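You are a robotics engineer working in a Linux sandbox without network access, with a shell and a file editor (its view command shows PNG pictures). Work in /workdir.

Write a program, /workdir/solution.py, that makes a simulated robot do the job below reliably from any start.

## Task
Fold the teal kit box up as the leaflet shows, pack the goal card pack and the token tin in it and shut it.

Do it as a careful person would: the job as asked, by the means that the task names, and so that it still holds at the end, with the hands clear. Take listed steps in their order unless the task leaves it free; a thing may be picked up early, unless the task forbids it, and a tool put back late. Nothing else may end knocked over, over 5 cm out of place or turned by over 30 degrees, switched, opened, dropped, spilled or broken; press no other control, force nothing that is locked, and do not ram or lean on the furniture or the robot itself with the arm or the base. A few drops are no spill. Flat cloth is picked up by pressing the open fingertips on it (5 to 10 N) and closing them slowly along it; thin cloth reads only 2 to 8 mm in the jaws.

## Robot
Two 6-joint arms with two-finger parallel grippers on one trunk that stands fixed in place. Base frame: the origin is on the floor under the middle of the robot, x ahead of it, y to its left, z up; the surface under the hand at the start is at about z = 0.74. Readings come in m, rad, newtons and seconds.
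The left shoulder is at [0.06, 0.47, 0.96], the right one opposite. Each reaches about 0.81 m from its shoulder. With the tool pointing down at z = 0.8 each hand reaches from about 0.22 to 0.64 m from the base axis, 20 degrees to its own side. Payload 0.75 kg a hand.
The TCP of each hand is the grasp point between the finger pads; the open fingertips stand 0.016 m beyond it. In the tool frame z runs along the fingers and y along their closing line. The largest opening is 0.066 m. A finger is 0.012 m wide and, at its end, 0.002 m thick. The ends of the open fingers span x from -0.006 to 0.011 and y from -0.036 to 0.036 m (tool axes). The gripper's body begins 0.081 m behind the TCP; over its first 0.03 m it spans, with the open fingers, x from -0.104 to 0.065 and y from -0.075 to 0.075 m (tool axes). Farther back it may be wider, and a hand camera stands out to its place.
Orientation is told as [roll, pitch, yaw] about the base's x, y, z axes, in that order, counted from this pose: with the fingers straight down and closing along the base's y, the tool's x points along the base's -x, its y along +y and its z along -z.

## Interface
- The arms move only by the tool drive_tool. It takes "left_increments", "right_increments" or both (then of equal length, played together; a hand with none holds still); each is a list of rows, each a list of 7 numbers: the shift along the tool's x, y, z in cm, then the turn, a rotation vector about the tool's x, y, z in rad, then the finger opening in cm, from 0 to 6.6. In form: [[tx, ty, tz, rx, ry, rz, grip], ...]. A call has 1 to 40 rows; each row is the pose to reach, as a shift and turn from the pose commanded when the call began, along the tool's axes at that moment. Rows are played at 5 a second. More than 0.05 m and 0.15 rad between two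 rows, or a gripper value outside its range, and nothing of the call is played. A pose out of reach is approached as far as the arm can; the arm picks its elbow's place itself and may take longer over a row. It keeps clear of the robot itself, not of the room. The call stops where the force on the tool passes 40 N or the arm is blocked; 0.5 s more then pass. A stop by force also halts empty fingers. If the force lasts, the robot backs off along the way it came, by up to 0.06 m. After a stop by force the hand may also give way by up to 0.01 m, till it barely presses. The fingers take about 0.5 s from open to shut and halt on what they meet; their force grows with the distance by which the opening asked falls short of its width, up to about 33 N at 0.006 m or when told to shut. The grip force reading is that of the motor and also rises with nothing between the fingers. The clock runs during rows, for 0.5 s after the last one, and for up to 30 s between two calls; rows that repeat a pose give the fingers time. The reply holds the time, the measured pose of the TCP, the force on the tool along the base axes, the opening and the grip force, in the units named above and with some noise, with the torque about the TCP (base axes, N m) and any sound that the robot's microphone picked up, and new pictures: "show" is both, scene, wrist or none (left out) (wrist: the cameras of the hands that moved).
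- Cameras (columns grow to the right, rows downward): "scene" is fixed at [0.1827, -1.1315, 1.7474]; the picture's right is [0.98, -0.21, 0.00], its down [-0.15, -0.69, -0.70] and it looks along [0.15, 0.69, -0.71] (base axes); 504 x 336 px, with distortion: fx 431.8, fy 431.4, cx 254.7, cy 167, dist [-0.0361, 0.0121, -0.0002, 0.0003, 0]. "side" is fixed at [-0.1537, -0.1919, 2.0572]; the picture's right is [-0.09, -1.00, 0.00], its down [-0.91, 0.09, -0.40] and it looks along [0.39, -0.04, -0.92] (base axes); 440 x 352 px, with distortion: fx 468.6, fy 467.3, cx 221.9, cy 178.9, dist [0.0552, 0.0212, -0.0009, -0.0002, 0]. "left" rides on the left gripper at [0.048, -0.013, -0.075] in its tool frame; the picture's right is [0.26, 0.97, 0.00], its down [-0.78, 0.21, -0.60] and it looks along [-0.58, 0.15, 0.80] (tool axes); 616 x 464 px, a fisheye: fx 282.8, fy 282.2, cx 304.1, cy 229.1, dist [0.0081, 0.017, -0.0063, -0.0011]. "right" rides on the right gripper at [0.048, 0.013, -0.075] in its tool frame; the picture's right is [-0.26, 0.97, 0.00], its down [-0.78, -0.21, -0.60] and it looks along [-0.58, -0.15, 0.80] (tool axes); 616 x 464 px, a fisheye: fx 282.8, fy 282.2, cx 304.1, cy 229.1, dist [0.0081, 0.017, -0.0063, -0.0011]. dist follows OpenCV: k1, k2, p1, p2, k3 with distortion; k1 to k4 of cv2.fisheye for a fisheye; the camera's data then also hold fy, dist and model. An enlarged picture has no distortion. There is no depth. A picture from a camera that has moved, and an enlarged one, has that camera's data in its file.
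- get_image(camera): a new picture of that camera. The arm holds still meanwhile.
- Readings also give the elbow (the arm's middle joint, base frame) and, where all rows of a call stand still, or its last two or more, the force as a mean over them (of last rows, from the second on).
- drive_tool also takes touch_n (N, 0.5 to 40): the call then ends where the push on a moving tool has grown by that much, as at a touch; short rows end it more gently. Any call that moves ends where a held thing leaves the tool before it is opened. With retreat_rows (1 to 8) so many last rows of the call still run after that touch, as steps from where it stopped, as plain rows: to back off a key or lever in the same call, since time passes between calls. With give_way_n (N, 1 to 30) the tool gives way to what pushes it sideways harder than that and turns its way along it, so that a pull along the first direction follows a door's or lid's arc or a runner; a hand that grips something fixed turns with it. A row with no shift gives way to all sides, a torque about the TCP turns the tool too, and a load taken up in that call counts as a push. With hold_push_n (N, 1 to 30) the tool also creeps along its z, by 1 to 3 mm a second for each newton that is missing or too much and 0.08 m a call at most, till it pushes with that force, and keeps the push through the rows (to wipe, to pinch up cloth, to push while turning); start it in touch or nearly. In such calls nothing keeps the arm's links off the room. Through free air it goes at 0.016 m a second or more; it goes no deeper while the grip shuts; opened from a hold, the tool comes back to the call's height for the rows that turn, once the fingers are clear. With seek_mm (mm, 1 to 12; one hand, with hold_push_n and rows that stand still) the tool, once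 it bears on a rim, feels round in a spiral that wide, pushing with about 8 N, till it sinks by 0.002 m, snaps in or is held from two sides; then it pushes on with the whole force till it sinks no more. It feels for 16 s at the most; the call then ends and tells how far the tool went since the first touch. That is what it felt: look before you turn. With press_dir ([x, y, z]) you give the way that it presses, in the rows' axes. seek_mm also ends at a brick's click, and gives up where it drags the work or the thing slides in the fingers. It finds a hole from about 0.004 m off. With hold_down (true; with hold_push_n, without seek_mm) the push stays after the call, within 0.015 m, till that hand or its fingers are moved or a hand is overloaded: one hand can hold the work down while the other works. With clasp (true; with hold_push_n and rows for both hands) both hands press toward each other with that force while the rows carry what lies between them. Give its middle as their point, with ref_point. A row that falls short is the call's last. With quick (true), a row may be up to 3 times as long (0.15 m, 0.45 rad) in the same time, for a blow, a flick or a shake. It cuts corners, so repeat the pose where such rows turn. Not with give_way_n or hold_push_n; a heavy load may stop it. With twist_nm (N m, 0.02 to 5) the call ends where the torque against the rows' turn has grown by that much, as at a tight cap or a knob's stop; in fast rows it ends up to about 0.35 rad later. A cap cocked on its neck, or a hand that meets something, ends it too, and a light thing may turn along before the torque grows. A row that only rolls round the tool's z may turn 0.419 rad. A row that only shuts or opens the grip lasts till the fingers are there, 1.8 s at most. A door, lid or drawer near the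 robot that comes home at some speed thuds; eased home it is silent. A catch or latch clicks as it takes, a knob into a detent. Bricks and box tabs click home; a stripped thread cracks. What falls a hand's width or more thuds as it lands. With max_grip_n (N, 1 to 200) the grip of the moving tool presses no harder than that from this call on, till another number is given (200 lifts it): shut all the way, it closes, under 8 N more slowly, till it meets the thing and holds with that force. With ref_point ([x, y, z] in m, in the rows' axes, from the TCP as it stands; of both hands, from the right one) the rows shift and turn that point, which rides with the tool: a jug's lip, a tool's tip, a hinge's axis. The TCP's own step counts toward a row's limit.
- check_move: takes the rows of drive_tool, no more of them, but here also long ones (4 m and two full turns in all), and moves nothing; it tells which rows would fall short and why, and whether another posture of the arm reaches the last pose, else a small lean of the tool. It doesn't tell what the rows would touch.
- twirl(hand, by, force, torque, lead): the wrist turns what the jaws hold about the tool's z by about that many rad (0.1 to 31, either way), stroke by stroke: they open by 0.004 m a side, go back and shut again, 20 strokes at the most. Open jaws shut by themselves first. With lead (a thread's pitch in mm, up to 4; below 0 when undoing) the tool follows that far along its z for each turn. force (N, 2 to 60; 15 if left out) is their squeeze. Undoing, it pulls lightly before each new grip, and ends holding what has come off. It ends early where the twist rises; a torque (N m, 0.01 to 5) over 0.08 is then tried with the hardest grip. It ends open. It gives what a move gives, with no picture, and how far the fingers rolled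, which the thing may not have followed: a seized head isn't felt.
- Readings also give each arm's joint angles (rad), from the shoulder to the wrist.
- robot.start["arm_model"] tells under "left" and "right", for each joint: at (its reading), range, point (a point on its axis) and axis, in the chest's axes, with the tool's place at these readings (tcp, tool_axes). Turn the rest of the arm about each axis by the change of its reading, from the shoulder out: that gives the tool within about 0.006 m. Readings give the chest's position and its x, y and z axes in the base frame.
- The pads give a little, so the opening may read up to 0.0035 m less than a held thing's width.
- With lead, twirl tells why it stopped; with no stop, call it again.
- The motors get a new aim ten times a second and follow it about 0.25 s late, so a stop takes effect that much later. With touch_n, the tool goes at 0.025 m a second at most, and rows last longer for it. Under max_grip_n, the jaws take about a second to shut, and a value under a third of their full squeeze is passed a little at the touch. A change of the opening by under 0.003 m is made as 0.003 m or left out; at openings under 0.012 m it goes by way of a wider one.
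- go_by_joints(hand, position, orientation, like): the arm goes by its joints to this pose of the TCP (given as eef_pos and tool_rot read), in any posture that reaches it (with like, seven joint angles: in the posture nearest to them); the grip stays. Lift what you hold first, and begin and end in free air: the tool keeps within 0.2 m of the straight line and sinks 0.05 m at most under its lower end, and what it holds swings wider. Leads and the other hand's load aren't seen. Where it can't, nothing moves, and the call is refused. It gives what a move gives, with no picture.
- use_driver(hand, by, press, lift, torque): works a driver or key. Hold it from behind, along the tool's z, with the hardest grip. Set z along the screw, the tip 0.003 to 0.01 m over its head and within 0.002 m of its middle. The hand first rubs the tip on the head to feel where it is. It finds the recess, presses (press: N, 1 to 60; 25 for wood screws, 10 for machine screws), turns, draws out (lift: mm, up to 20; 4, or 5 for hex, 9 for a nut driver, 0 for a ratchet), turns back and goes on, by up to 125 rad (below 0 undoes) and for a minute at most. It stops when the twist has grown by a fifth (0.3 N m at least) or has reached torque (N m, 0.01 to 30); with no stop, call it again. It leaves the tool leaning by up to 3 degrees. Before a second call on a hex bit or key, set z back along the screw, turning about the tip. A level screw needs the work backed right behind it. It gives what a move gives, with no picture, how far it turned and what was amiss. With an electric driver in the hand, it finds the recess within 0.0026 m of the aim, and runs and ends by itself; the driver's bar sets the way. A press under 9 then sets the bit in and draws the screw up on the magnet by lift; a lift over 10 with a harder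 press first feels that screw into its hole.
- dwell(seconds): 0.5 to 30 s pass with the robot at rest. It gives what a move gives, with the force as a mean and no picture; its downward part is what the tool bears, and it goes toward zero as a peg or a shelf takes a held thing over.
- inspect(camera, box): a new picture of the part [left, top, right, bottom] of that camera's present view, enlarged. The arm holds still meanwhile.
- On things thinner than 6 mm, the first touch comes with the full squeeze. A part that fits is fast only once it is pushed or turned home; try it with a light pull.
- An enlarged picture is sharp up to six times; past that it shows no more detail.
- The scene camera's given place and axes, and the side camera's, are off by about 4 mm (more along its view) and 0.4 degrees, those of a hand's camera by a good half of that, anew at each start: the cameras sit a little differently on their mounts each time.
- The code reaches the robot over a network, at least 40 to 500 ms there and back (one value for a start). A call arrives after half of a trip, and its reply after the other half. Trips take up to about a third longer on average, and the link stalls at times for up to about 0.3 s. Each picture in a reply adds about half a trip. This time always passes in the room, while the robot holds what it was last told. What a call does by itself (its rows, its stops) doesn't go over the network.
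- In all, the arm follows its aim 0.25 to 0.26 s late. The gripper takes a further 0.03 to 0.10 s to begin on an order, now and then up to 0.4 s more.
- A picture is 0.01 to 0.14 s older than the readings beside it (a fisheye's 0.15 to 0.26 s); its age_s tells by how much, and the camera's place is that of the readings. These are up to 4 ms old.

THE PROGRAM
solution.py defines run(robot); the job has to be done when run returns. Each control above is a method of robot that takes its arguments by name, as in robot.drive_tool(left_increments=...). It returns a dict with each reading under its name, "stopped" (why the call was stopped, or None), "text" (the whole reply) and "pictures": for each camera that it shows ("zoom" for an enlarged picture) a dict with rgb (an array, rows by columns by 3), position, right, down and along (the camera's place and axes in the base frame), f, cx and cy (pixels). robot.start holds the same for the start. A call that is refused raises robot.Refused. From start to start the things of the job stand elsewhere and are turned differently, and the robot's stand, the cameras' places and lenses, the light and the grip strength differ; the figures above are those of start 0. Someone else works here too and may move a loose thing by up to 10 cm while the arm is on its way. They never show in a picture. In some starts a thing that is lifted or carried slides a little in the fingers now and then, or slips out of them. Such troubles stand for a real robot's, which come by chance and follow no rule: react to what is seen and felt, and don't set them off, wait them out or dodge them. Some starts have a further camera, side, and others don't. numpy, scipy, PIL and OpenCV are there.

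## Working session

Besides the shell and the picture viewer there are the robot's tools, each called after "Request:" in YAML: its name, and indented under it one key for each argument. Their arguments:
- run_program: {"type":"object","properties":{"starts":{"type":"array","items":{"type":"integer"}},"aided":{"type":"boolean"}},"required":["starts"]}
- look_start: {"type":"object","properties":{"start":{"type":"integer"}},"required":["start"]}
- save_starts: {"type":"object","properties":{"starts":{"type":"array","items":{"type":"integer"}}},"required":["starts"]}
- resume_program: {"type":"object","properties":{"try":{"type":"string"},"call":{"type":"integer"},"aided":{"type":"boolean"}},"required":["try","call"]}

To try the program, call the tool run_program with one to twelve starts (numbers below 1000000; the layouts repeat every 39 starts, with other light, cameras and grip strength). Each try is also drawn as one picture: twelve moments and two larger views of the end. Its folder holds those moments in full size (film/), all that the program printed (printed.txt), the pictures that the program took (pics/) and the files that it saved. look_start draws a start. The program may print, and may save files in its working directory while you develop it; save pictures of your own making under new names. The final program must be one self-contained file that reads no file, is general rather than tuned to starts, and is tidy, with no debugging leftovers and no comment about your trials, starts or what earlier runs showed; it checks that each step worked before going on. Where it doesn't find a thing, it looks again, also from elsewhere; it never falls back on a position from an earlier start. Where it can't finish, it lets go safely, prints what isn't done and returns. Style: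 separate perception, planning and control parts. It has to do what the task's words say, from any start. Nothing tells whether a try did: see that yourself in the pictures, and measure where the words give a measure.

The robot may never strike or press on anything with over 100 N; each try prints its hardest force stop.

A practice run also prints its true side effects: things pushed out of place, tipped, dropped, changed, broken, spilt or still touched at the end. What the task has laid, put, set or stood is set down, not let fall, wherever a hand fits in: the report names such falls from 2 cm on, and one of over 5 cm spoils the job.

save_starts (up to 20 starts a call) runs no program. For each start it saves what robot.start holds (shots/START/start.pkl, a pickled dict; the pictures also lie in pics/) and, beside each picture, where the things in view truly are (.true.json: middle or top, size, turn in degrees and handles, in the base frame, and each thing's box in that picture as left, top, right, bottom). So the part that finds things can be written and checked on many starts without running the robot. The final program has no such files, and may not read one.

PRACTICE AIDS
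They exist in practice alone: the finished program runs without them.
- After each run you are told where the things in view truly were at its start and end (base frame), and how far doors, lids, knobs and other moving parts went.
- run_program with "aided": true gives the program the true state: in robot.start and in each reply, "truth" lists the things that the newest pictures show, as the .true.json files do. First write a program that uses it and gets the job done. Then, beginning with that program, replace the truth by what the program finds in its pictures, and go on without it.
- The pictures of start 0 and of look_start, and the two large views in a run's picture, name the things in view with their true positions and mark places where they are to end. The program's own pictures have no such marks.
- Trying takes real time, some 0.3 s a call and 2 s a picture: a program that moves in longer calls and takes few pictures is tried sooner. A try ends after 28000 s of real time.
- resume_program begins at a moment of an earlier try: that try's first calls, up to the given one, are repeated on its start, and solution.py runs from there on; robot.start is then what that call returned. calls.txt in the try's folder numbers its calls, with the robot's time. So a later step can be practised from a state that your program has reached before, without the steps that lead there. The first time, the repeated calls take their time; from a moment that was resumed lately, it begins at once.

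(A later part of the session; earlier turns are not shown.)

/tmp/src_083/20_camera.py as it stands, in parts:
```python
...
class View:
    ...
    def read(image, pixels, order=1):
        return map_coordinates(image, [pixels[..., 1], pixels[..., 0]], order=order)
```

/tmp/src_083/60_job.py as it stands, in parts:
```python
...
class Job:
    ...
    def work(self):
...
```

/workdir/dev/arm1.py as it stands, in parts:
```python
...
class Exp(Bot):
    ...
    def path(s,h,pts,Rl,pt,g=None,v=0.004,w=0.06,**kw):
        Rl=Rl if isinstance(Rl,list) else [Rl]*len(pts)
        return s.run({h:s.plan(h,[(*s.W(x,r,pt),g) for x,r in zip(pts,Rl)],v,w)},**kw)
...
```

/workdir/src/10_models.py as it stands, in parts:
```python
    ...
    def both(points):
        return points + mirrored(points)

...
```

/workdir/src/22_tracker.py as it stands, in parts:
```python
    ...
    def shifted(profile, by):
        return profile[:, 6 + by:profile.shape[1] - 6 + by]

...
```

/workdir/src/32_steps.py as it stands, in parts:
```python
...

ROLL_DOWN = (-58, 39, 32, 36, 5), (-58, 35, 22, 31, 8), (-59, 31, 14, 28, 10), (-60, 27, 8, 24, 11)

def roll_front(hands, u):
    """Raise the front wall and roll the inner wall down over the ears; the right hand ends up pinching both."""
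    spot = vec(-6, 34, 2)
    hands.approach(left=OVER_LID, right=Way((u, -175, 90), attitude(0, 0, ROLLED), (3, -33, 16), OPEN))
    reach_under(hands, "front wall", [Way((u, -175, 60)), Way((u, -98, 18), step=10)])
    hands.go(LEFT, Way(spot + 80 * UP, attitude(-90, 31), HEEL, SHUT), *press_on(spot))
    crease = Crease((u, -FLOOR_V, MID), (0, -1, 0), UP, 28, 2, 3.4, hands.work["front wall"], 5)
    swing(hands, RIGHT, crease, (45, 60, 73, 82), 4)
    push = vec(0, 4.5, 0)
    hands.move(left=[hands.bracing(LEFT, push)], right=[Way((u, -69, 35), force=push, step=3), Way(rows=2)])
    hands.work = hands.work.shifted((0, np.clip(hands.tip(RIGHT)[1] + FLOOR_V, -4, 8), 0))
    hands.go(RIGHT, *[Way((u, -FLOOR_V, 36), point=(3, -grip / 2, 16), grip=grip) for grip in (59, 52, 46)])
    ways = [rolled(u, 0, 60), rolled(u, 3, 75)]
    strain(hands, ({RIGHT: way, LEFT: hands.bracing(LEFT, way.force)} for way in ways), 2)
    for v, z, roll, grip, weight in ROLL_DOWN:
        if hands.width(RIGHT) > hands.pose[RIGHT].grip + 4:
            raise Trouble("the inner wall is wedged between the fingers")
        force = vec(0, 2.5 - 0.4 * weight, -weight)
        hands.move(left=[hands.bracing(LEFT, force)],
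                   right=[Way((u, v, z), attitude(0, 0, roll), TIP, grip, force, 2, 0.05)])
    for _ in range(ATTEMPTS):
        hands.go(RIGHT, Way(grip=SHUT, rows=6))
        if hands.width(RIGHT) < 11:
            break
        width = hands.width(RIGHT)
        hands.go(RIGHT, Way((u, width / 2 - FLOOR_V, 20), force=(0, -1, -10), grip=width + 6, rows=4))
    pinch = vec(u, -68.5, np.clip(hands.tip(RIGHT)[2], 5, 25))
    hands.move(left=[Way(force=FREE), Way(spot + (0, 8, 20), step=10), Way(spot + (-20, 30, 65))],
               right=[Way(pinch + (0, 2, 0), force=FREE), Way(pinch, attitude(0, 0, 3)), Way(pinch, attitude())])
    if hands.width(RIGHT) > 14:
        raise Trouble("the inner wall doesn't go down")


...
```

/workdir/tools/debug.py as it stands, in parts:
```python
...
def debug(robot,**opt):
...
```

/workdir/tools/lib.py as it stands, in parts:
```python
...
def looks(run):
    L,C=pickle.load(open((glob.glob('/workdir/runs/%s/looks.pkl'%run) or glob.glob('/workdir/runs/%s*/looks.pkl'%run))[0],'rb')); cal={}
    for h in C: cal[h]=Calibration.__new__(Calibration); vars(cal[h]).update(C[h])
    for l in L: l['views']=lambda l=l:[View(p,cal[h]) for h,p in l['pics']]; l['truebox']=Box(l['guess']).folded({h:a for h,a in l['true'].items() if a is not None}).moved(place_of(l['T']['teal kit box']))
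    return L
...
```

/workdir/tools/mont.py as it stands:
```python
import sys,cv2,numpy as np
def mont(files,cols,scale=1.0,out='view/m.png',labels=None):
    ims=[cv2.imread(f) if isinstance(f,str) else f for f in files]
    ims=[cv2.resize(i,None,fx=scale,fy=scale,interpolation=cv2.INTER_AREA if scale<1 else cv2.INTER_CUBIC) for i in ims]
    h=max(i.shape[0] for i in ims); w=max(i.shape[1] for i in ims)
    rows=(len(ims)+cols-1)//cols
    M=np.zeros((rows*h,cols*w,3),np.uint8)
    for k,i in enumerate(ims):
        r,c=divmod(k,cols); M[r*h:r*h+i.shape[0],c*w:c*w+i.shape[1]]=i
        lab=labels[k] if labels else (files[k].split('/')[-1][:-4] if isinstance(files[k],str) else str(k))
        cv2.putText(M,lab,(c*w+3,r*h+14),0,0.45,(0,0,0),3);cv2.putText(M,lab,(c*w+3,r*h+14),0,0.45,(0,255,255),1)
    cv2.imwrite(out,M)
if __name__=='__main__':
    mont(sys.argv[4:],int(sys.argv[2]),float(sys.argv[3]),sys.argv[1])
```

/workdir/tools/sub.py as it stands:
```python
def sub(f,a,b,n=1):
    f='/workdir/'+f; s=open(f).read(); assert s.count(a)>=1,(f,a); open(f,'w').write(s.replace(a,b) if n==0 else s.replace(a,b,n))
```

```bash
cd /workdir && for n in 7 14 4 5 8 16 18 19 9; do echo == $n; awk '/ roll_front /&&!s{s=1} s&&/ swing /{w=1} w&&!/ swing /{print; c++} c>=9{exit}' runs/091_start$n/trace.txt | sed -E 's/l\([^)]*\)e\([^)]*\)f\([^)]*\)w[0-9]+ F\([^)]*\)g[0-9]+ ?//; s/^[0-9]+ [0-9.]+ [a-z_]+ //; s/r\(50 /(/; s/f\([^)]*\)//; s/g[0-9]+//' | tr '\n' '|'; echo; done
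```

```text
== 7
(-69 35)e(-4 2 -1)w66 F(-1 -8 -5)|(-72 36)e(-1 4 3)w46 F(1 -4 4)|(-60 47)e(-2 3 1)w46 F(-5 -9 4) |(-58 43)e(-2 2 0)w43 F(1 -1 -3) |(-58 39)e(-1 1 -2)w36 F(-5 -6 7)|(-58 35)e(0 1 1)w32 F(-5 -5 11)|(-59 31)e(0 2 2)w28 F(2 6 14)|(-60 27)e(0 1 4)w23 F(-6 -4 18)|(-60 27)e(0 -1 4)w17 F(-3 -1 23)|
== 14
(-69 35)e(-4 0 -1)w66 F(-4 -13 3)|(-72 36)e(-3 2 3)w45 F(2 -1 3)|(-60 47)e(-4 2 2)w49 F(-2 -8 5) |(-58 43)e(-3 0 0)w44 F(0 -1 -3) |(-58 39)e(-2 0 0)w36 F(-3 -7 6)|(-58 35)e(-1 0 0)w31 F(-3 -6 12)|(-59 31)e(-1 1 3)w29 F(-4 -5 15)|(-60 27)e(-2 2 6)w24 F(-3 -6 17)|(-60 27)e(-2 0 4)w19 F(-1 1 20)|
== 4
(-69 35)e(-2 0 -3)w66 F(-3 -13 2)|(-72 36)e(-2 4 3)w45 F(1 -2 4)|(-60 47)e(-2 3 2)w48 F(-2 -8 4) |(-58 43)e(-2 0 1)w44 F(0 -1 -3) |(-58 39)e(-1 2 2)w36 F(-4 -11 10)|(-58 35)e(-1 3 6)w31 F(-3 -10 14)|(-59 31)e(0 3 8)w27 F(-4 -7 17)|(-60 27)e(0 4 10)w25 F(-2 1 19)|(-60 27)e(0 2 9)w20 F(-2 -4 21)|
== 5
(-69 35)e(-1 0 -2)w65 F(-1 -11 3)|(-72 36)e(-1 3 3)w46 F(0 -2 4)|(-60 47)e(-2 2 2)w46 F(-2 -9 4) |(-58 43)e(-2 0 0)w43 F(0 0 -3) |(-58 39)e(-1 1 -1)w36 F(-2 -7 6)|(-58 35)e(-1 2 3)w29 F(-3 -5 10)|(-59 31)e(0 2 5)w29 F(-3 -7 14)|(-60 27)e(0 2 6)w23 F(-2 -5 17)|(-60 27)e(0 0 5)w17 F(-1 -3 21)|
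== 8
(-69 35)e(-3 0 -2)w66 F(-2 -13 4)|(-72 36)e(-1 3 3)w46 F(2 -3 3)|(-60 47)e(-2 2 2)w49 F(-2 -8 3) |(-58 43)e(-1 1 1)w43 F(1 0 -4) |(-58 39)e(0 1 1)w36 F(-4 -8 8)|(-58 35)e(0 1 5)w31 F(-2 -7 13)|(-59 31)e(0 3 7)w28 F(-3 -6 16)|(-60 27)e(1 3 9)w25 F(-4 -5 17)|(-60 27)e(1 1 8)w20 F(-2 -5 20)|
== 16
(-69 35)e(-2 -1 -2)w65 F(-3 -16 5)|(-72 36)e(-3 3 3)w46 F(1 -2 4)|(-60 47)e(-5 2 2)w49 F(-1 -10 3) |(-58 43)e(-3 1 1)w44 F(0 0 -3) |(-58 39)e(-1 1 1)w36 F(-3 -9 8)|(-58 35)e(0 1 2)w31 F(-3 -5 14)|(-59 31)e(0 2 6)w28 F(-2 -4 17)|(-60 27)e(0 2 8)w25 F(-3 -4 18)|(-60 27)e(0 1 7)w21 F(-1 3 21)|
== 18
(-69 35)e(-2 0 -1)w65 F(0 -7 -6)|(-72 36)e(0 5 7)w45 F(1 -5 8)|(-60 47)e(-2 3 2)w48 F(-5 -9 4) |(-58 43)e(-3 0 0)w44 F(0 -1 -4) |(-58 39)e(-2 0 0)w36 F(-6 -7 8)|(-58 35)e(-1 0 3)w31 F(-7 -6 15)|(-59 31)e(0 2 7)w27 F(-8 -8 19)|(-60 27)e(0 2 9)w24 F(-9 -10 22)|(-60 27)e(1 0 8)w19 F(-10 -11 23)|
== 19
(-69 35)e(-1 2 -1)w65 F(-2 -10 2)|(-72 36)e(-1 3 4)w45 F(1 -1 4)|(-60 47)e(-2 2 3)w48 F(-1 -8 4) |(-58 43)e(-1 1 1)w44 F(1 0 -3) |(-58 39)e(-1 0 -1)w36 F(-3 -7 7)|(-58 35)e(-1 0 1)w31 F(-3 -7 10)|(-59 31)e(-1 3 4)w28 F(-3 -6 14)|(-60 27)e(-1 4 7)w24 F(-3 -6 16)|(-60 27)e(-1 1 6)w18 F(-3 -3 20)|
== 9
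(-69 35)e(-1 2 1)w66 F(1 -5 -7)|(-72 36)e(-1 3 3)w45 F(2 -1 3)|(-60 47)e(-1 2 3)w49 F(-2 -6 6) |(-58 43)e(-1 2 2)w44 F(0 -4 0) |(-58 39)e(0 4 6)w36 F(-3 -9 15)|(-58 35)e(0 6 12)w31 F(-4 -10 22)|(-59 31)e(0 7 17)w29 F(-6 -12 27)|(-60 27)e(0 8 21)w27 F(-6 -15 32)|(-60 27)e(0 6 19)w24 F(-6 -15 34)|
```

```bash
cd /workdir && sed -n 90,120p tools/debug.py; cat > solution.py <<'E'
exec(open('/workdir/tools/debug.py').read())
def run(robot): debug(robot,resume='091',first=once,stop=0,forces=1,camera='right',watch=['far front ear'])
E
```

```text
    OPT.update(opt); sys.stdout=open('out.txt','w',buffering=1); R=Spy(robot); MARKS={}; t0=time.time()
    if R.t>1:
        import glob; here=np.r_[tuple(tool_pose(R.start,h)[0] for h in HANDS)]
        Ms=[pickle.load(open(f,'rb')) for r in OPT['resume'].split() for f in glob.glob('/workdir/runs/%s*/marks.pkl'%r)]
        off=lambda M,t: abs(t-R.t)+length(np.r_[tuple(M[t][1]['pose'][h][0] for h in HANDS)]-here)/200
        M,k=min(((M,t) for M in Ms for t in M),key=lambda p:off(*p)); assert abs(k-R.t)<.6,(k,R.t)
        R.start=dict(R.start,pictures=start(0)['pictures']); JOB=Job(R); restore(JOB,M[k][1]); MARKS={t:v for t,v in M.items() if t<=k}
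    else: JOB=Job(R)
    try: (OPT['first'] or Job.work)(JOB); print('DONE')
    except Enough: pass
    except Exception as e: print('EXC',repr(e)[:300],[(f.name,f.lineno) for f in traceback.extract_tb(e.__traceback__)][1:])
    save(True); print('t %.0f wall %.0f cpu %.0f calls %d'%(R.t,time.time()-t0,time.process_time(),R.n))
```

Request:
resume_program:
  try: "091_start11"
  call: 198
  aided: true

```text
start 11: the program ran to its end; ended at 583 s after 46 calls; force stops 1, the hardest at 40 N; side effects: none; picture: runs/092_start11/film.png
truly, at the start (base frame, m): teal kit box middle [0.345, -0.057, 0.741], turned 25.0 degrees; goal card pack middle [0.598, -0.099, 0.749], turned -1.0 degrees; teal kit box inside top [0.345, -0.055, 0.743], turned 25.0 degrees; token tin middle [0.567, 0.051, 0.749], turned -147.0 degrees; teal kit box right lid wing middle [0.354, 0.15, 0.741], turned to 0.0 degrees (shut 90.0, open 0.0); teal kit box lid middle [0.269, 0.108, 0.741], turned to -0.0 degrees (shut 90.0, open 0.0); teal kit box right back ear middle [0.402, 0.072, 0.741], turned to 0.0 degrees (shut 90.0, open 0.0); teal kit box lid flap middle [0.233, 0.183, 0.741], turned to 0.0 degrees (shut 90.0, open 0.0); teal kit box back wall middle [0.306, 0.028, 0.741], turned to -0.0 degrees (shut 90.0, open 0.0); teal kit box front wall middle [0.385, -0.141, 0.741], turned to -0.0 degrees (shut 90.0, open 0.0); teal kit box left front ear middle [0.29, -0.188, 0.741], turned to -0.0 degrees (shut 90.0, open 0.0); teal kit box wall top middle [0.395, -0.164, 0.741], turned to -0.0 degrees (shut 90.0, open 0.0); teal kit box left side middle [0.249, -0.101, 0.741], turned to 0.0 degrees (shut 90.0, open 0.0); teal kit box inner wall middle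 [0.406, -0.186, 0.741], turned to 0.0 degrees (shut 90.0, open 0.0); teal kit box left lid wing middle [0.181, 0.07, 0.741], turned to 0.0 degrees (shut 90.0, open 0.0); teal kit box right side middle [0.441, -0.012, 0.741], turned to 0.0 degrees (shut 90.0, open 0.0)
truly, at the end (base frame, m): teal kit box middle [0.391, 0.025, 0.742], turned -6.0 degrees; goal card pack middle [0.598, -0.099, 0.749], turned -1.0 degrees; teal kit box inside top [0.391, 0.026, 0.743], turned -6.0 degrees; token tin middle [0.567, 0.051, 0.749], turned -147.0 degrees; teal kit box inner wall middle [0.38, -0.069, 0.801], turned to 54.6 degrees (shut 90.0, open 0.0); teal kit box wall top middle [0.38, -0.074, 0.779], turned to 1.5 degrees (shut 90.0, open 0.0); teal kit box right back ear middle [0.462, 0.088, 0.767], turned to 85.2 degrees (shut 90.0, open 0.0); teal kit box right front ear middle [0.444, -0.055, 0.768], turned to 79.4 degrees (shut 90.0, open 0.0); teal kit box lid middle [0.41, 0.2, 0.767], turned to 22.3 degrees (shut 90.0, open 0.0); teal kit box front wall middle [0.381, -0.059, 0.759], turned to 52.9 degrees (shut 90.0, open 0.0); teal kit box lid flap middle [0.418, 0.277, 0.799], turned to 1.3 degrees (shut 90.0, open 0.0); teal kit box left back ear middle [0.334, 0.102, 0.768], turned to 85.4 degrees (shut 90.0, open 0.0); teal kit box right lid wing middle [0.505, 0.192, 0.768], turned to 0.1 degrees (shut 90.0, open 0.0); teal kit box back wall middle [0.401, 0.117, 0.742], turned to -0.0 degrees (shut 90.0, open 0.0); teal kit box left front ear middle [0.32, -0.042, 0.768], turned to 78.3 degrees (shut 90.0, open 0.0); teal kit box left lid wing middle [0.315, 0.213, 0.768], turned to 0.0 degrees (shut 90.0, open 0.0)
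truly, parts that move: teal kit box right lid wing turns from 90 (shut) to 0 (open) degrees: 0 at the start, 0 to 0.1 on the way, 0.1 at the end; teal kit box lid turns from 90 (shut) to 0 (open) degrees: -0 at the start, -0 to 29.1 on the way, 22.3 at the end; teal kit box right back ear turns from 90 (shut) to 0 (open) degrees: 0 at the start, -10.8 to 160.3 on the way, 85.2 at the end; teal kit box lid flap turns from 90 (shut) to 0 (open) degrees: 0 at the start, 0 to 1.5 on the way, 1.3 at the end; teal kit box back wall turns from 90 (shut) to 0 (open) degrees: -0 at the start, -1.6 to 3.8 on the way, -0 at the end; teal kit box front wall turns from 90 (shut) to 0 (open) degrees: -0 at the start, -2.9 to 97 on the way, 52.9 at the end; teal kit box left front ear turns from 90 (shut) to 0 (open) degrees: -0 at the start, -14.3 to 144 on the way, 78.3 at the end; teal kit box wall top turns from 90 (shut) to 0 (open) degrees: -0 at the start, -0.2 to 10.4 on the way, 1.5 at the end
```

```bash
cd /workdir && cat runs/092_start11/out.txt | sed -E 's/l\([^)]*\)e\([^)]*\)f\([^)]*\)w[0-9]+ F\([^)]*\)g[0-9]+ ?//' | cut -c1-150; ls runs/092_start11/pics | grep png | tr '\n' ' '; ls runs/092_start11/film | tr '\n' ' '
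```

```text
  act m24 more 0
    528.2 r(50 -175 90)e(-1 0 -1)f(0 0 0)w66 F(2 1 2)g0 fw=0 iw=54 wt=0 Ffe=79 (389 -16 -11 z1 t0)
    532.3 fw=0 iw=54 wt=0 Ffe=79 (390 -12 -10 z24 t11)
    535.2 r(50 -98 18)e(-1 0 0)f(0 0 0)w66 F(-4 -3 4)g0 fw=0 iw=54 wt=0 Ffe=83 (390 -12 -10 z26 t12)
    537.9 fw=0 iw=54 wt=0 Ffe=80 (390 -13 -10 z15 t7)
    542.2 fw=17 iw=54 wt=1 Ffe=79 (391 -15 -10 z5 t4)
    543.3 r(50 -93 20)e(1 -1 -2)f(0 3 3)w66 F(-2 -6 0)g0 fw=31 iw=54 wt=1 Ffe=79 (391 -14 -10 z2 t1)
    544.6 r(50 -87 25)e(1 1 -1)f(0 4 2)w66 F(2 -4 -11)g0 fw=51 iw=54 wt=1 Ffe=79 (391 -14 -10 z1 t1)
    545.7 r(50 -82 28)e(0 1 0)f(-1 4 1)w66 F(2 -4 -8)g0 fw=66 iw=54 wt=1 Ffe=82 (391 -14 -10 z0 t0)
    546.9 r(50 -77 29)e(-1 2 1)f(-1 4 1)w66 F(3 -6 -7)g0 fw=78 iw=54 wt=1 Ffe=86 (391 -14 -10 z0 t0)
    548.8 r(50 -69 35)e(-3 2 0)f(0 4 0)w66 F(1 -6 -6)g0 fw=93 iw=54 wt=1 Ffe=101 (391 -14 -10 z0 t0)
    550.1 r(50 -72 36)e(-1 4 3)f(0 4 0)w46 F(2 -4 3)g1 fw=97 iw=54 wt=1 Ffe=126 (391 -14 -10 z0 t0)
    551.4 r(50 -60 47)e(-1 2 2)f(0 4 -1)w49 F(-4 -8 4)g0 fw=93 iw=54 wt=1 Ffe=102 (391 -14 -10 z0 t0)
    552.5 r(50 -58 43)e(-1 0 1)f(0 1 -3)w43 F(0 -3 -2)g0 fw=93 iw=64 wt=4 Ffe=102 (391 -14 -10 z0 t0)
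    554.2 r(50 -58 39)e(0 0 5)f(0 0 -5)w36 F(-9 -14 17)g0 fw=94 iw=69 wt=9 Ffe=106 (392 -13 -10 z0 t0)
    555.8 r(50 -58 35)e(1 2 11)f(0 -1 -8)w31 F(-9 -12 23)g0 fw=94 iw=73 wt=10 Ffe=106 (392 -13 -10 z0 t0)
    557.1 r(50 -59 31)e(1 4 16)f(0 -2 -10)w28 F(-12 -14 28)g0 fw=94 iw=77 wt=10 Ffe=107 (392 -13 -10 z0 t0)
    558.4 r(50 -60 27)e(2 5 20)f(0 -2 -11)w27 F(-14 -16 31)g7 fw=94 iw=79 wt=10 Ffe=107 (392 -13 -10 z0 t0)
    565.1 r(50 -60 27)e(2 4 19)f(0 -2 -11)w25 F(-9 -9 31)g17 fw=93 iw=90 wt=4 Ffe=106 (392 -13 -9 z0 t0)
   keys 566.6 [('stopped in row 4 (right hand)', 'the force on the tool passed its limit at 40 N (the readings')]
    566.6 r(50 -59 20)e(3 4 25)f(0 -1 -10)w31 F(3 3 2)g0 fw=92 iw=88 wt=9 Ffe=100 (392 -12 -9 z0 t0)
Trying again: stopped in row 4 (right hand): the force on the tool passed its limit at 40 N (the readings are from after the stop); the commanded pose
  583 see (392 27 -6) moved (1 41 5) true(391 25 -6 z1 t0) fw=53/52 wt=-1/1 iw=57/54 Ffe=80/79 Ns=79/77 Nfe=78/78 s86
DONE
t 583 wall 78 cpu 11 calls 46
238_left.png 238_right.png 239_left.png 239_right.png 240_right.png 242_right.png 244_right.png 246_right.png 249_right.png 251_right.png 253_right.png 255_right.png 257_right.png 259_right.png 261_right.png 263_right.png 265_right.png 267_right.png 269_right.png 271_right.png 273_right.png 275_right.png 277_right.png 285_left.png 285_right.png 286_left.png 286_right.png 00_0s.png 01_29s.png 02_68s.png 03_97s.png 04_126s.png 05_162s.png 06_201s.png 07_255s.png 08_325s.png 09_387s.png 10_485s.png 11_583s.png 
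```

```bash
cd /workdir && python3 - <<'E'
import cv2,numpy as np
ims=[cv2.imread('runs/092_start11/pics/%d_right.png'%k) for k in (259,261,263,265,267,271)]
ims=[i[100:400,120:520] for i in ims]
cv2.imwrite('view/a.png',np.vstack([np.hstack(ims[:3]),np.hstack(ims[3:])]))
E
grep -n "" runs/092_start11/calls.txt | sed -n 255,272p | cut -c1-80; cat src/12_hand.py
```

```text
OPEN = 66.0


def frustum(first, second):
    """Corners of two rectangles (x0, x1, y0, y1, z) in tool axes."""
    return np.array([(x, y, z) for x0, x1, y0, y1, z in (first, second) for x in (x0, x1) for y in (y0, y1)], float)


FINGER = frustum((-3, 9, 0, 2, 16), (-26, 30, 6, 25, -48))
GRIPPER_BODY = np.vstack([
    frustum((-15, 21, -75, 75, -74), (-15, 21, -75, 75, -98)),
    frustum((43, 65, -24, 24, -70), (20, 65, -24, 24, -92)),
    frustum((-110, -95, -25, 25, -97), (-110, -40, -25, 25, -137)),
    frustum((-33, 33, -33, 33, -150), (-33, 33, -33, 33, -220))])


def fingers(opening):
    """Corner points of the two fingers in tool axes."""
    return [(FINGER + vec(0, opening / 2, 0)) * (1, s, 1) for s in (1, -1)]
```

View /workdir/view/a.png

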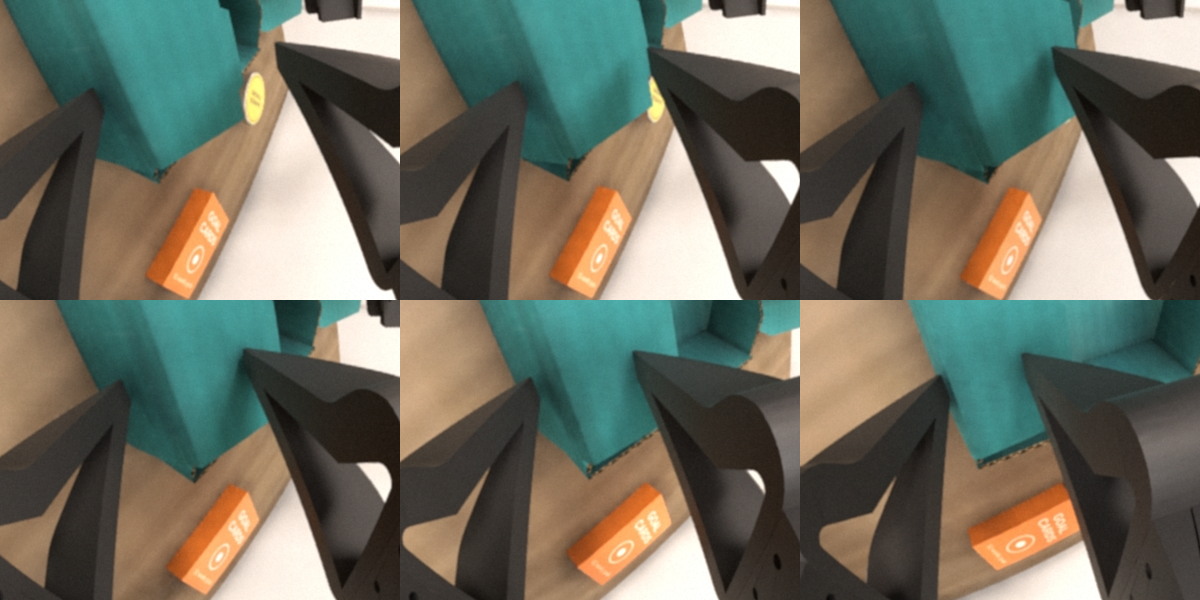

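```bash
cd /workdir && cp -r src /tmp/src_091 && python3 - <<'E'
import sys; sys.path.insert(0,'tools')
from sub import sub
f='src/32_steps.py'
sub(f,'ROLL_DOWN = (-58, 39, 32, 36, 5), (-58, 35, 22, 31, 8), (-59, 31, 14, 28, 10), (-60, 27, 8, 24, 11)',
 'ROLL_DOWN = (-58, 43, 24, 34, 4), (-58, 37, 14, 31, 7), (-59, 31, 8, 28, 10), (-60, 27, 4, 24, 11)')
sub(f,'''    hands.work = hands.work.shifted((0, np.clip(hands.tip(RIGHT)[1] + FLOOR_V, -4, 8), 0))
    hands.go(RIGHT, *[Way((u, -FLOOR_V, 36), point=(3, -grip / 2, 16), grip=grip) for grip in (59, 52, 46)])
''','''    hands.work = hands.work.shifted((0, np.clip(hands.tip(RIGHT)[1] + FLOOR_V, -4, 8) - lean, 0))
    hands.go(RIGHT, *[Way((u, -FLOOR_V, 36), point=(3, -grip / 2, 16), grip=grip, force=0.7 * push)
                      for grip in (59, 52, 46)])
''')
sub(f,'''    """Raise the front wall and roll the inner wall down over the ears; the right hand ends up pinching both."""
    spot = vec(-6, 34, 2)
''','''    """Raise the front wall and roll the inner wall down over the ears; the right hand ends up pinching both.

    Meanwhile the wall has to lean out a little: leaning in, it would keep the sides from coming upright.
    """
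    spot, lean = vec(-6, 34, 2), 4
''')
sub(f,'force = vec(0, 2.5 - 0.4 * weight, -weight)','force = vec(0, 1.5 - 0.5 * weight, -weight)')
sub(f,'pinch = vec(u, -68.5, np.clip','pinch = vec(u, lean - 68.5, np.clip')
E
cat > solution.py <<'E'
exec(open('/workdir/tools/debug.py').read())
def run(robot): debug(robot,resume='091',first=once,stop=0,forces=1,camera='right',watch=['far front ear','far side'])
E
python3 tools/marks.py 091_start9 | tr ';' '\n' | grep " 8 "
```

```text
 8 lock the front wall: 269
 8 act: 291
 8 act: 336
```

Request:
resume_program:
  try: "091_start11"
  call: 198
  aided: true

```text
start 11: the program ran to its end; ended at 601 s after 68 calls; force stops 0; side effects: none; picture: runs/093_start11/film.png
truly, at the start (base frame, m): teal kit box middle [0.345, -0.057, 0.741], turned 25.0 degrees; goal card pack middle [0.598, -0.099, 0.749], turned -1.0 degrees; teal kit box inside top [0.345, -0.055, 0.743], turned 25.0 degrees; token tin middle [0.567, 0.051, 0.749], turned -147.0 degrees; teal kit box right lid wing middle [0.354, 0.15, 0.741], turned to 0.0 degrees (shut 90.0, open 0.0); teal kit box lid middle [0.269, 0.108, 0.741], turned to -0.0 degrees (shut 90.0, open 0.0); teal kit box right back ear middle [0.402, 0.072, 0.741], turned to 0.0 degrees (shut 90.0, open 0.0); teal kit box lid flap middle [0.233, 0.183, 0.741], turned to 0.0 degrees (shut 90.0, open 0.0); teal kit box back wall middle [0.306, 0.028, 0.741], turned to -0.0 degrees (shut 90.0, open 0.0); teal kit box front wall middle [0.385, -0.141, 0.741], turned to -0.0 degrees (shut 90.0, open 0.0); teal kit box left front ear middle [0.29, -0.188, 0.741], turned to -0.0 degrees (shut 90.0, open 0.0); teal kit box wall top middle [0.395, -0.164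, 0.741], turned to -0.0 degrees (shut 90.0, open 0.0); teal kit box left side middle [0.249, -0.101, 0.741], turned to 0.0 degrees (shut 90.0, open 0.0); teal kit box inner wall middle [0.406, -0.186, 0.741], turned to 0.0 degrees (shut 90.0, open 0.0); teal kit box left lid wing middle [0.181, 0.07, 0.741], turned to 0.0 degrees (shut 90.0, open 0.0); teal kit box right side middle [0.441, -0.012, 0.741], turned to 0.0 degrees (shut 90.0, open 0.0)
truly, at the end (base frame, m): teal kit box middle [0.394, -0.012, 0.742], turned -10.0 degrees; goal card pack middle [0.598, -0.099, 0.749], turned -1.0 degrees; teal kit box inside top [0.395, -0.01, 0.743], turned -10.0 degrees; token tin middle [0.567, 0.051, 0.749], turned -147.0 degrees; teal kit box wall top middle [0.382, -0.079, 0.785], turned to 82.4 degrees (shut 90.0, open 0.0); teal kit box lid flap middle [0.44, 0.238, 0.798], turned to 1.3 degrees (shut 90.0, open 0.0); teal kit box lid middle [0.426, 0.162, 0.766], turned to 22.0 degrees (shut 90.0, open 0.0); teal kit box right front ear middle [0.438, -0.089, 0.763], turned to 89.5 degrees (shut 90.0, open 0.0); teal kit box front wall middle [0.381, -0.082, 0.763], turned to 89.4 degrees (shut 90.0, open 0.0); teal kit box inner wall middle [0.382, -0.075, 0.764], turned to 96.6 degrees (shut 90.0, open 0.0); teal kit box right lid wing middle [0.521, 0.147, 0.768], turned to 0.1 degrees (shut 90.0, open 0.0); teal kit box left lid wing middle [0.333, 0.182, 0.767], turned to 0.0 degrees (shut 90.0, open 0.0); teal kit box right back ear middle [0.466, 0.046, 0.763], turned to 85.2 degrees (shut 90.0, open 0.0); teal kit box left back ear middle [0.348, 0.068, 0.763], turned to 85.4 degrees (shut 90.0, open 0.0); teal kit box right side middle [0.477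, -0.027, 0.763], turned to 88.9 degrees (shut 90.0, open 0.0); teal kit box left front ear middle [0.325, -0.069, 0.763], turned to 89.5 degrees (shut 90.0, open 0.0)
truly, parts that move: teal kit box right lid wing turns from 90 (shut) to 0 (open) degrees: 0 at the start, 0 to 0.1 on the way, 0.1 at the end; teal kit box lid turns from 90 (shut) to 0 (open) degrees: -0 at the start, -0 to 23.7 on the way, 22 at the end; teal kit box right back ear turns from 90 (shut) to 0 (open) degrees: 0 at the start, 0 to 85.3 on the way, 85.2 at the end; teal kit box lid flap turns from 90 (shut) to 0 (open) degrees: 0 at the start, 0 to 1.3 on the way, 1.3 at the end; teal kit box back wall turns from 90 (shut) to 0 (open) degrees: -0 at the start, -1.5 to 3.9 on the way, -0 at the end; teal kit box front wall turns from 90 (shut) to 0 (open) degrees: -0 at the start, -0 to 93.6 on the way, 89.4 at the end; teal kit box left front ear turns from 90 (shut) to 0 (open) degrees: -0 at the start, -0 to 102.5 on the way, 89.5 at the end; teal kit box wall top turns from 90 (shut) to 0 (open) degrees: -0 at the start, -0 to 83.6 on the way, 82.4 at the end
```

```bash
cd /workdir && cat > tools/lock.sh <<'E'
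sed -E 's/l\([^)]*\)e\([^)]*\)f\([^)]*\)w[0-9]+ F\([^)]*\)g[0-9]+ ?//; s/^ +[0-9.]+ //; s/\([0-9]+ -?[0-9]+ -?[0-9]+ z([0-9]+) t([0-9]+)\)$/z\1/; s/r\(50 /(/; s/f\([^)]*\)//' runs/$1*/out.txt | awk '/\(-69 35\)/{s=1} s' | cut -c1-150
E
bash tools/lock.sh 093
```

```text
(-69 35)e(-3 2 0)w66 F(-1 -7 -5)g0 fw=94 iw=54 wt=1 Ffe=104 Fs=76 z0
(-72 36)e(-4 4 1)w45 F(0 -2 3)g0 fw=92 iw=54 wt=1 Ffe=96 Fs=75 z0
(-60 47)e(-3 4 2)w49 F(-5 -7 5)g1 fw=90 iw=55 wt=1 Ffe=90 Fs=75 z0
(-58 43)e(-2 1 1)w44 F(-2 -2 -2)g0 fw=91 iw=68 wt=3 Ffe=91 Fs=75 z0
(-58 43)e(-1 1 1)w34 F(-7 -7 9)g0 fw=91 iw=84 wt=5 Ffe=91 Fs=76 z0
(-58 37)e(-1 2 8)w31 F(-8 -7 18)g0 fw=91 iw=88 wt=7 Ffe=92 Fs=77 z0
(-59 31)e(-1 3 12)w28 F(-9 -5 22)g1 fw=91 iw=96 wt=7 Ffe=91 Fs=78 z0
(-60 27)e(0 5 13)w26 F(-11 -5 24)g5 fw=91 iw=103 wt=10 Ffe=91 Fs=80 z0
(-60 27)e(0 2 9)w20 F(-6 -2 22)g20 fw=90 iw=120 wt=8 Ffe=90 Fs=83 z0
(-61 20)e(1 4 4)w27 F(3 8 14)g2 fw=90 iw=119 wt=22 Ffe=90 Fs=84 z0
(-61 20)e(1 0 0)w15 F(1 3 14)g20 fw=90 iw=124 wt=38 Ffe=90 Fs=86 z0
(-64 20)e(0 0 -5)w23 F(9 15 -6)g3 fw=90 iw=124 wt=40 Ffe=90 Fs=87 z0
(-64 20)e(-2 -2 -6)w8 F(6 12 0)g21 fw=91 iw=123 wt=56 Ffe=90 Fs=87 z0
(-64 14)e(1 0 0)w8 F(-7 -9 3)g21 fw=91 iw=119 wt=60 Ffe=90 Fs=88 z1
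fw=91 iw=119 wt=60 Ffe=90 Fs=88 z1
fw=91 iw=119 wt=60 Ffe=90 Fs=88 z1
fw=91 iw=119 wt=60 Ffe=90 Fs=88 z1
(-64 14)e(1 1 -1)w10 F(-2 -3 2)g1 fw=91 iw=108 wt=70 Ffe=90 Fs=88 z0
(-64 14)e(1 1 -1)w8 F(1 1 3)g17 fw=90 iw=108 wt=72 Ffe=90 Fs=88 z1
fw=90 iw=108 wt=72 Ffe=90 Fs=88 z1
   heard 587.2 click, click
(-64 14)e(2 1 -1)w12 F(2 1 1)g0 fw=91 iw=98 wt=82 Ffe=90 Fs=89 z1
(-64 85)e(1 -1 -1)w30 F(1 1 -5)g0 fw=91 iw=97 wt=84 Ffe=90 Fs=89 z1
r(65 -109 115)e(2 1 0)w30 F(8 8 -2)g0 fw=89 iw=97 wt=82 Ffe=90 Fs=89 z1
fw=89 iw=97 wt=82 Ffe=90 Fs=89 z1
see (396 -10 -10) moved (5 3 1) true(394 -12 -10 z1 t0) fw=89/89 wt=86/82 iw=93/96 s89
DONE
t 601 wall 129 cpu 10 calls 68
```

```bash
cd /workdir && sed -E 's/l\([^)]*\)e\([^)]*\)f\([^)]*\)w[0-9]+ F\([^)]*\)g[0-9]+ ?//; s/^ +[0-9.]+ //; s/r\(50 /(/; s/f\([^)]*\)//' runs/093*/out.txt | head -11 | cut -c1-120; cat src/50_control.py
```

```text
  act m24 more 0
(-175 90)e(0 0 -1)w66 F(1 1 2)g0 fw=0 iw=54 wt=0 Ffe=79 Fs=? (389 -16 -11 z1 t0)
fw=0 iw=54 wt=0 Ffe=79 Fs=? (390 -12 -10 z25 t12)
(-98 18)e(-1 1 1)w66 F(-4 -4 3)g0 fw=0 iw=54 wt=0 Ffe=83 Fs=78 (391 -11 -10 z28 t13)
fw=0 iw=54 wt=0 Ffe=80 Fs=78 (390 -14 -10 z16 t7)
fw=17 iw=54 wt=1 Ffe=79 Fs=78 (392 -16 -11 z5 t4)
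(-93 20)e(1 -1 -1)w66 F(-5 -8 0)g0 fw=32 iw=54 wt=1 Ffe=79 Fs=78 (392 -15 -10 z2 t2)
(-87 25)e(1 -1 -1)w66 F(2 -3 -10)g0 fw=49 iw=54 wt=1 Ffe=79 Fs=78 (392 -15 -10 z2 t1)
(-82 28)e(1 0 -1)w66 F(3 -3 -10)g0 fw=65 iw=54 wt=1 Ffe=82 Fs=77 (392 -15 -10 z1 t0)
(-77 29)e(0 1 0)w66 F(2 -5 -8)g0 fw=76 iw=54 wt=1 Ffe=85 Fs=76 (392 -14 -10 z0 t0)
(-69 35)e(-3 2 0)w66 F(-1 -7 -5)g0 fw=94 iw=54 wt=1 Ffe=104 Fs=76 (392 -14 -10 z0 t0)
# ======================================================================================
# Control
# ======================================================================================

STIFFNESS = 1300 * np.array([43, 265, 227, 10.4, 37, 10.4])    # N mm per rad
SAG = np.array([0, 0.04, 0.032, 0.12, 0.15, 0]) / 1000         # rad per mm of the hand's lever
READING_SIGNS = {LEFT: np.ones(6), RIGHT: vec(-1, 1, 1, -1, 1, -1)}
FRICTION = np.array([0.0017, 0.002, 0.0075, 0.003, 0.003, 0.003])
MOST_ROWS, MOST_SHORT = 40, (0.012, 0.04)                      # of one call; m and rad


def point_jacobian(hand, joints, point):
    """How a point of the tool moves with each joint."""
    tcp, axes, pivots, directions = forward(hand, joints)
    return np.cross(directions, tcp + axes @ point - pivots).T


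class Arm:
    """Turns true poses into commands that allow for the soft, rubbing joints."""

    def __init__(self, calibration):
        self.hand, self.calibration = calibration.hand, calibration
        self.command = self.joints = self.anchor = self.sliding = None

    def restart(self, tcp, axes):
        self.command = Pose(tcp, axes, OPEN, np.zeros(3), TIP)
        self.joints = self.anchor = inverse(self.hand, tcp, axes)
        self.sliding = np.zeros(6)

    def resting(self, tcp, axes):
        """The command under which the arm stays at a pose that is read."""
        joints = inverse(self.hand, tcp, axes)
        return Pose(*forward(self.hand, joints - SAG * self.lever(joints))[:2], OPEN, np.zeros(3), np.zeros(3))

    def lever(self, joints):
        """The lever of the hand's weight about each joint."""
        return -point_jacobian(self.hand, joints, vec(0, 0, -120))[2]

    def joints_at(self, pose):
        joints = self.calibration.readings(pose.tcp, pose.axes)
        if (np.abs(joints - JOINT_RANGE.mean(1)) > np.ptp(JOINT_RANGE, axis=1) / 2 - 0.01).any() \
                or length(self.calibration.tool(joints)[0] - pose.tcp) > 1:
            raise Trouble(f"a pose is out of the {self.hand} arm's reach")
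        return joints

    def arch(self, goal):
        """Joint angles on the way to a pose; the shoulder keeps the hand up till it is nearly there."""
        path = np.linspace(self.joints, self.joints_at(goal), 41)
        tcps = np.array([forward(self.hand, joints)[0] for joints in path])
        first, last, shares = tcps[0, 2], tcps[-1, 2], np.linspace(0, 1, len(path))
        heights = first + (last - first) * shares ** 4 if first > last else last + (first - last) * (1 - shares) ** 4
        path[:, 1] -= np.maximum(heights - tcps[:, 2], 0) / length((tcps - SHOULDER[self.hand])[:, :2])
        return path

    def commands(self, path):
        """The poses to command, beginning with the last one, so that the hand goes through the true ones."""
        commands = [self.command]
        for pose in path:
            self.joints = joints = self.joints_at(pose)
            moved = np.abs(joints - self.anchor) > 0.002
            self.sliding = np.where(moved, np.sign(joints - self.anchor), self.sliding)
            self.anchor = np.where(moved, joints, self.anchor)
            lever = self.lever(joints)
            friction = FRICTION + vec(0, 2.8e-5 * abs(lever[1]), 0, 0, 0, 0)
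            load = pose.force @ point_jacobian(self.hand, joints, pose.point) / STIFFNESS
            tcp, axes = forward(self.hand, joints - SAG * lever + friction * self.sliding + load)[:2]
            commands.append(pose._replace(tcp=tcp, axes=axes, point=np.zeros(3)))
        self.command = commands[-1]
        return commands


def increment(first, pose):
    """A row of drive_tool."""
    row = *((pose.tcp - first.tcp) @ first.axes / 10), *rotation_vector(first.axes.T @ pose.axes), pose.grip / 10
    return [float(value) for value in row[:6]] + [float(np.clip(row[6], 0, OPEN / 10))]


def row_size(first, second):
    """A step's size as a share of the longest row."""
    return max(length(second.tcp - first.tcp) / 48, length(rotation_vector(first.axes.T @ second.axes)) / 0.145)


class Hands(Mover):
    """Plays moves on the robot."""

    def __init__(self, robot, calibrations, on_arrival):
        super().__init__()
        self.robot, self.reply, self.holding, self.on_arrival = robot, robot.start, None, on_arrival
        self.arms = {hand: Arm(calibrations[hand]) for hand in HANDS}
        self.unsure = False     # whether the robot's command may differ from the one that was sent

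    def call(self, control, **arguments):
        self.reply = control(**arguments)
        self.clicks += str(self.reply.get("heard")).count("click")

    def reset(self, hand):
        """Go by joints to where the hand is, so that the robot's command is known."""
        tcp, axes = tool_pose(self.reply, hand)
        joints, arm = inverse(hand, tcp, axes), self.arms[hand]
        self.call(self.robot.go_by_joints, hand=hand, position=(tcp / 1000).tolist(),
                  orientation=Rotation.from_matrix(axes @ TOOL_DOWN).as_euler("xyz").tolist(),
                  like=np.insert(joints * READING_SIGNS[hand], 2, 0).tolist())
        arm.restart(tcp, axes)
        self.pose[hand] = Pose(*arm.calibration.tool(joints), self.width(hand), np.zeros(3), TIP)

    def nudge(self, shifts, **options):
        """Shift hands by (base frame vector, opening), from wherever the robot has them."""
        count = int(max(length(shift) for shift, _ in shifts.values()) / 8) + 3
        rows = {hand + "_increments": [[*(shift @ tool_pose(self.reply, hand)[1] * share / 10).tolist(), 0, 0, 0, grip / 10]
                                       for share in np.linspace(0, 1, count)] for hand, (shift, grip) in shifts.items()}
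        self.call(self.robot.drive_tool, **rows, **options)

    def back_off(self):
        """After a move that went wrong: set down what is held, let go, and get the hands up into free air."""
        self.call(self.robot.dwell, seconds=0.5)
        if self.holding and self.width(self.holding) > 40:
            height = tool_pose(self.reply, self.holding)[0][2] - TABLE
            self.nudge({self.holding: (-height * UP, SHUT)}, touch_n=8)
        self.holding, self.unsure = None, False
        grips = {hand: float(min(self.width(hand) + 12, OPEN)) for hand in HANDS}
        self.nudge({hand: (8 * UP, grips[hand]) for hand in HANDS}, max_grip_n=200)
        for back, up in ((35, 10), (10, 70)):
            low = [hand for hand in HANDS if tool_pose(self.reply, hand)[0][2] < TABLE + 150]
            if low:
                self.nudge({hand: (up * UP - back * tool_pose(self.reply, hand)[1][:, 2], grips[hand]) for hand in low})
        for _ in range(ATTEMPTS):
            try:
                for hand in HANDS:
                    self.reset(hand)
                return
            except self.robot.Refused:
                self.nudge({LEFT: (vec(10, 40, 25), grips[LEFT]), RIGHT: (vec(10, -40, 25), grips[RIGHT])})
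        raise Trouble("the arms are stuck")

    def recalibrated(self):
        for hand, arm in self.arms.items():
            tcp, axes = arm.calibration.tool(arm.joints)
            self.pose[hand] = self.pose[hand]._replace(tcp=tcp, axes=axes)

    def play(self, paths, **options):
        count = max(map(len, paths.values()))
        for hand, path in paths.items():
            path += path[-1:] * (count - len(path))
            for pose in path:
                self.arms[hand].joints_at(pose)
        commands = {hand: self.arms[hand].commands(path) for hand, path in paths.items()}
        self.pose.update({hand: path[-1] for hand, path in paths.items()})
        self.send_all(commands, **options)

    def send_all(self, commands, **options):
        while commands:
            commands = self.send(commands, options)

    def send(self, commands, options):
        """Make one call; the first commands are those that the robot has. Returns what is left to send."""
        steps = [list(zip(poses, poses[1:])) for poses in commands.values()]
        parts = [1 + int(max(row_size(*step) for step in together)) for together in zip(*steps)]
        commands = {hand: poses[:1] + [self.between(a, b, (k + 1) / n) for a, b, n in zip(poses, poses[1:], parts)
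                                       for k in range(n)] for hand, poses in commands.items()}
        rows = {hand + "_increments": [increment(poses[0], pose) for pose in poses[1:MOST_ROWS + 1]]
                for hand, poses in commands.items()}
        last = sum(parts) <= MOST_ROWS
        try:
            self.call(self.robot.drive_tool, **rows, **{k: v for k, v in options.items() if last or k != "show"})
        except self.robot.Refused as refusal:
            raise Stopped(str(refusal)) from refusal
        stop = self.reply["stopped"] or ""
        if "left the tool" in stop and not self.holding:
            # A panel has come away from the fingers, as it may; the robot now holds both hands where they are.
            row = min(int(re.search(r"row (\d+)", stop)[1]), sum(parts))
            self.send_all({hand: [arm.resting(*tool_pose(self.reply, hand)),
                                  commands[hand][row] if hand in commands else arm.command]
                           for hand, arm in self.arms.items()})
            return {hand: poses[row:] for hand, poses in commands.items() if poses[row + 1:]}
        shortfalls = np.array(re.findall(r"short by ([\d.]+) m and ([\d.]+) rad", self.reply["text"]), float).reshape(-1, 2)
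        if stop or (shortfalls > MOST_SHORT).any():
            raise Stopped(stop or "the robot could not follow a move")
        self.unsure |= "out of reach" in self.reply["text"]
        return {} if last else {hand: poses[MOST_ROWS:] for hand, poses in commands.items()}

    def travel(self, rest=0, **ways):
        """Go through free air by the joints, staying high on the way; options of drive_tool may come along."""
        if self.unsure:
            self.back_off()
        options = {key: ways.pop(key) for key in list(ways) if key not in HANDS}
        goals = {hand: self.goal(self.pose[hand], way) for hand, way in ways.items()}
        arches = {hand: self.arms[hand].arch(goal) for hand, goal in goals.items()}
        sizes = []
        for hand, arch in arches.items():
            poses = [self.arms[hand].calibration.tool(joints) for joints in arch]
            sizes.append([max(length(b - a) / 28, length(rotation_vector(axes_a.T @ axes_b)) / 0.115, 1e-4)
                          for (a, axes_a), (b, axes_b) in zip(poses, poses[1:])])
        covered = np.r_[0, np.cumsum(np.max(sizes, 0))]
        count = int(covered[-1]) + 1
        marks = covered[-1] * np.r_[np.arange(1, count) / count, 1 - 0.3 / count, np.ones(1 + rest)]
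        self.play({hand: [Pose(*self.arms[hand].calibration.tool(joints), *goals[hand][2:])
                          for joints in np.transpose([np.interp(marks, covered, joint) for joint in arch.T])]
                   for hand, arch in arches.items()}, **options)
        # The robot may drop its command after a jolt without a word; the hands then miss their aims.
        self.unsure |= rest > 0 and max(length(self.tip(hand) - self.aim(hand)) for hand in ways) > 10

    def approach(self, **ways):
        """Go to where a step begins, and have the cameras check what lies below."""
        self.travel(rest=1, show="wrist", **ways)
        self.on_arrival([(hand, self.reply["pictures"][hand]) for hand in ways])

    def width(self, hand):
        return 1000 * self.reply[hand + "_width"]

    def load(self, hand):
        return length(vec(*self.reply[hand + "_force"]))

    def tip(self, hand):
        """Where the hand's working point has got to, in the box frame."""
        tcp, axes = self.arms[hand].calibration.tool(inverse(hand, *tool_pose(self.reply, hand)))
        return self.work.to_own(tcp + axes @ self.pose[hand].point)

    def missing(self, hand):
        """The force that would bring the working point to its aim, in box axes."""
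        jacobian = point_jacobian(hand, self.arms[hand].joints, self.pose[hand].point)
        compliance = jacobian / STIFFNESS @ jacobian.T + 0.3 * np.eye(3)
        return np.linalg.solve(compliance, self.work.axes @ (self.aim(hand) - self.tip(hand))) @ self.work.axes
```

```bash
cd /workdir && cat > /tmp/t2.py <<'E'
exec(open('/workdir/tools/lib.py').read())
for r in sorted(glob.glob('runs/091_start*')):
  L=looks(os.path.basename(r)); k=next(i for i,l in enumerate(L) if 'front wall' in l['loose'])
  f=lambda l,h: '%d'%l['true'][h] if l['true'][h] is not None else '?'
  print(r[9:],'Fs',' '.join(f(l,'far side') for l in L[:k] if (l['true']['far side'] or 0)>20 ),'| Ns',' '.join(f(l,'near side') for l in L[:k] if (l['true']['near side'] or 0)>20))
E
python3 /tmp/t2.py; grep -n "tow" runs/091_start11/trace.txt | sed -n '1,200p' | awk -F: '$1>186' | head -8 | cut -c1-140
```

```text
start11 Fs 78 78 78 78 69 69 69 67 67 67 78 78 | Ns 55 77 77 77 68 68 77 70 77 77 77 77
start14 Fs 67 83 83 83 83 83 74 83 83 74 83 83 83 | Ns 36 78 78 78 78 68 68 78 78 70 70 70 70 79
start16 Fs 82 82 82 82 82 72 82 82 73 83 82 83 83 82 | Ns 61 78 78 78 78 79 69 79 79 71 71 71 79
start18 Fs 78 82 81 82 81 72 72 72 72 82 73 73 73 73 82 82 | Ns 56 56 80 80 80 80 71 71 80 80 80 72 72 72 80
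start19 Fs 64 80 82 82 82 82 73 82 82 82 72 72 72 72 82 82 82 | Ns 58 80 80 80 71 81 81 81 81 81 80 81
start4 Fs 65 83 83 83 83 82 83 73 83 82 74 83 83 83 83 | Ns 58 58 76 76 76 76 67 76 76 76 77 69 76 76 76 77
start5 Fs 66 84 85 84 84 85 76 85 84 85 75 85 85 85 85 | Ns 58 78 78 78 78 70 78 78 78 78 71 78 78 78 79
start7 Fs 79 82 82 82 82 82 82 82 81 82 82 73 73 73 73 73 73 73 82 82 | Ns 57 81 81 81 81 72 72 81 73 73 73 82
start8 Fs 83 83 83 83 83 74 83 83 83 74 74 74 83 83 83 | Ns 54 78 78 78 78 69 69 78 78 78 70 70 78
start9 Fs 68 84 84 84 84 84 84 84 74 84 84 84 74 84 84 84 84 84 84 | Ns 56 78 78 78 78 69 69 69 69 69 69
187:190 493.2 tow r(84 0 93)e(1 0 2)f(0 0 0)w56 F(2 2 -6)g0
191:194 507.9 tow l(-84 0 18)e(0 0 -2)f(0 0 0)w56 F(1 1 3)g0
192:195 509.9 tow l(-84 0 18)e(0 1 -2)f(0 0 0)w2 F(-3 3 6)g20
193:196 513.9 tow l(-84 0 93)e(1 -1 1)f(0 0 0)w55 F(0 -1 -5)g0
218:227 591.3 tow l(84 0 18)e(0 0 -1)f(0 0 0)w55 F(-9 7 3)g0
219:228 593.3 tow l(84 0 18)e(1 -2 -1)f(0 0 0)w2 F(-4 4 4)g20
220:229 597.3 tow l(84 0 93)e(0 -1 1)f(0 0 0)w56 F(0 -1 -4)g0
224:233 611.7 tow l(-84 0 18)e(-1 0 -1)f(0 0 0)w56 F(2 -2 4)g0
```

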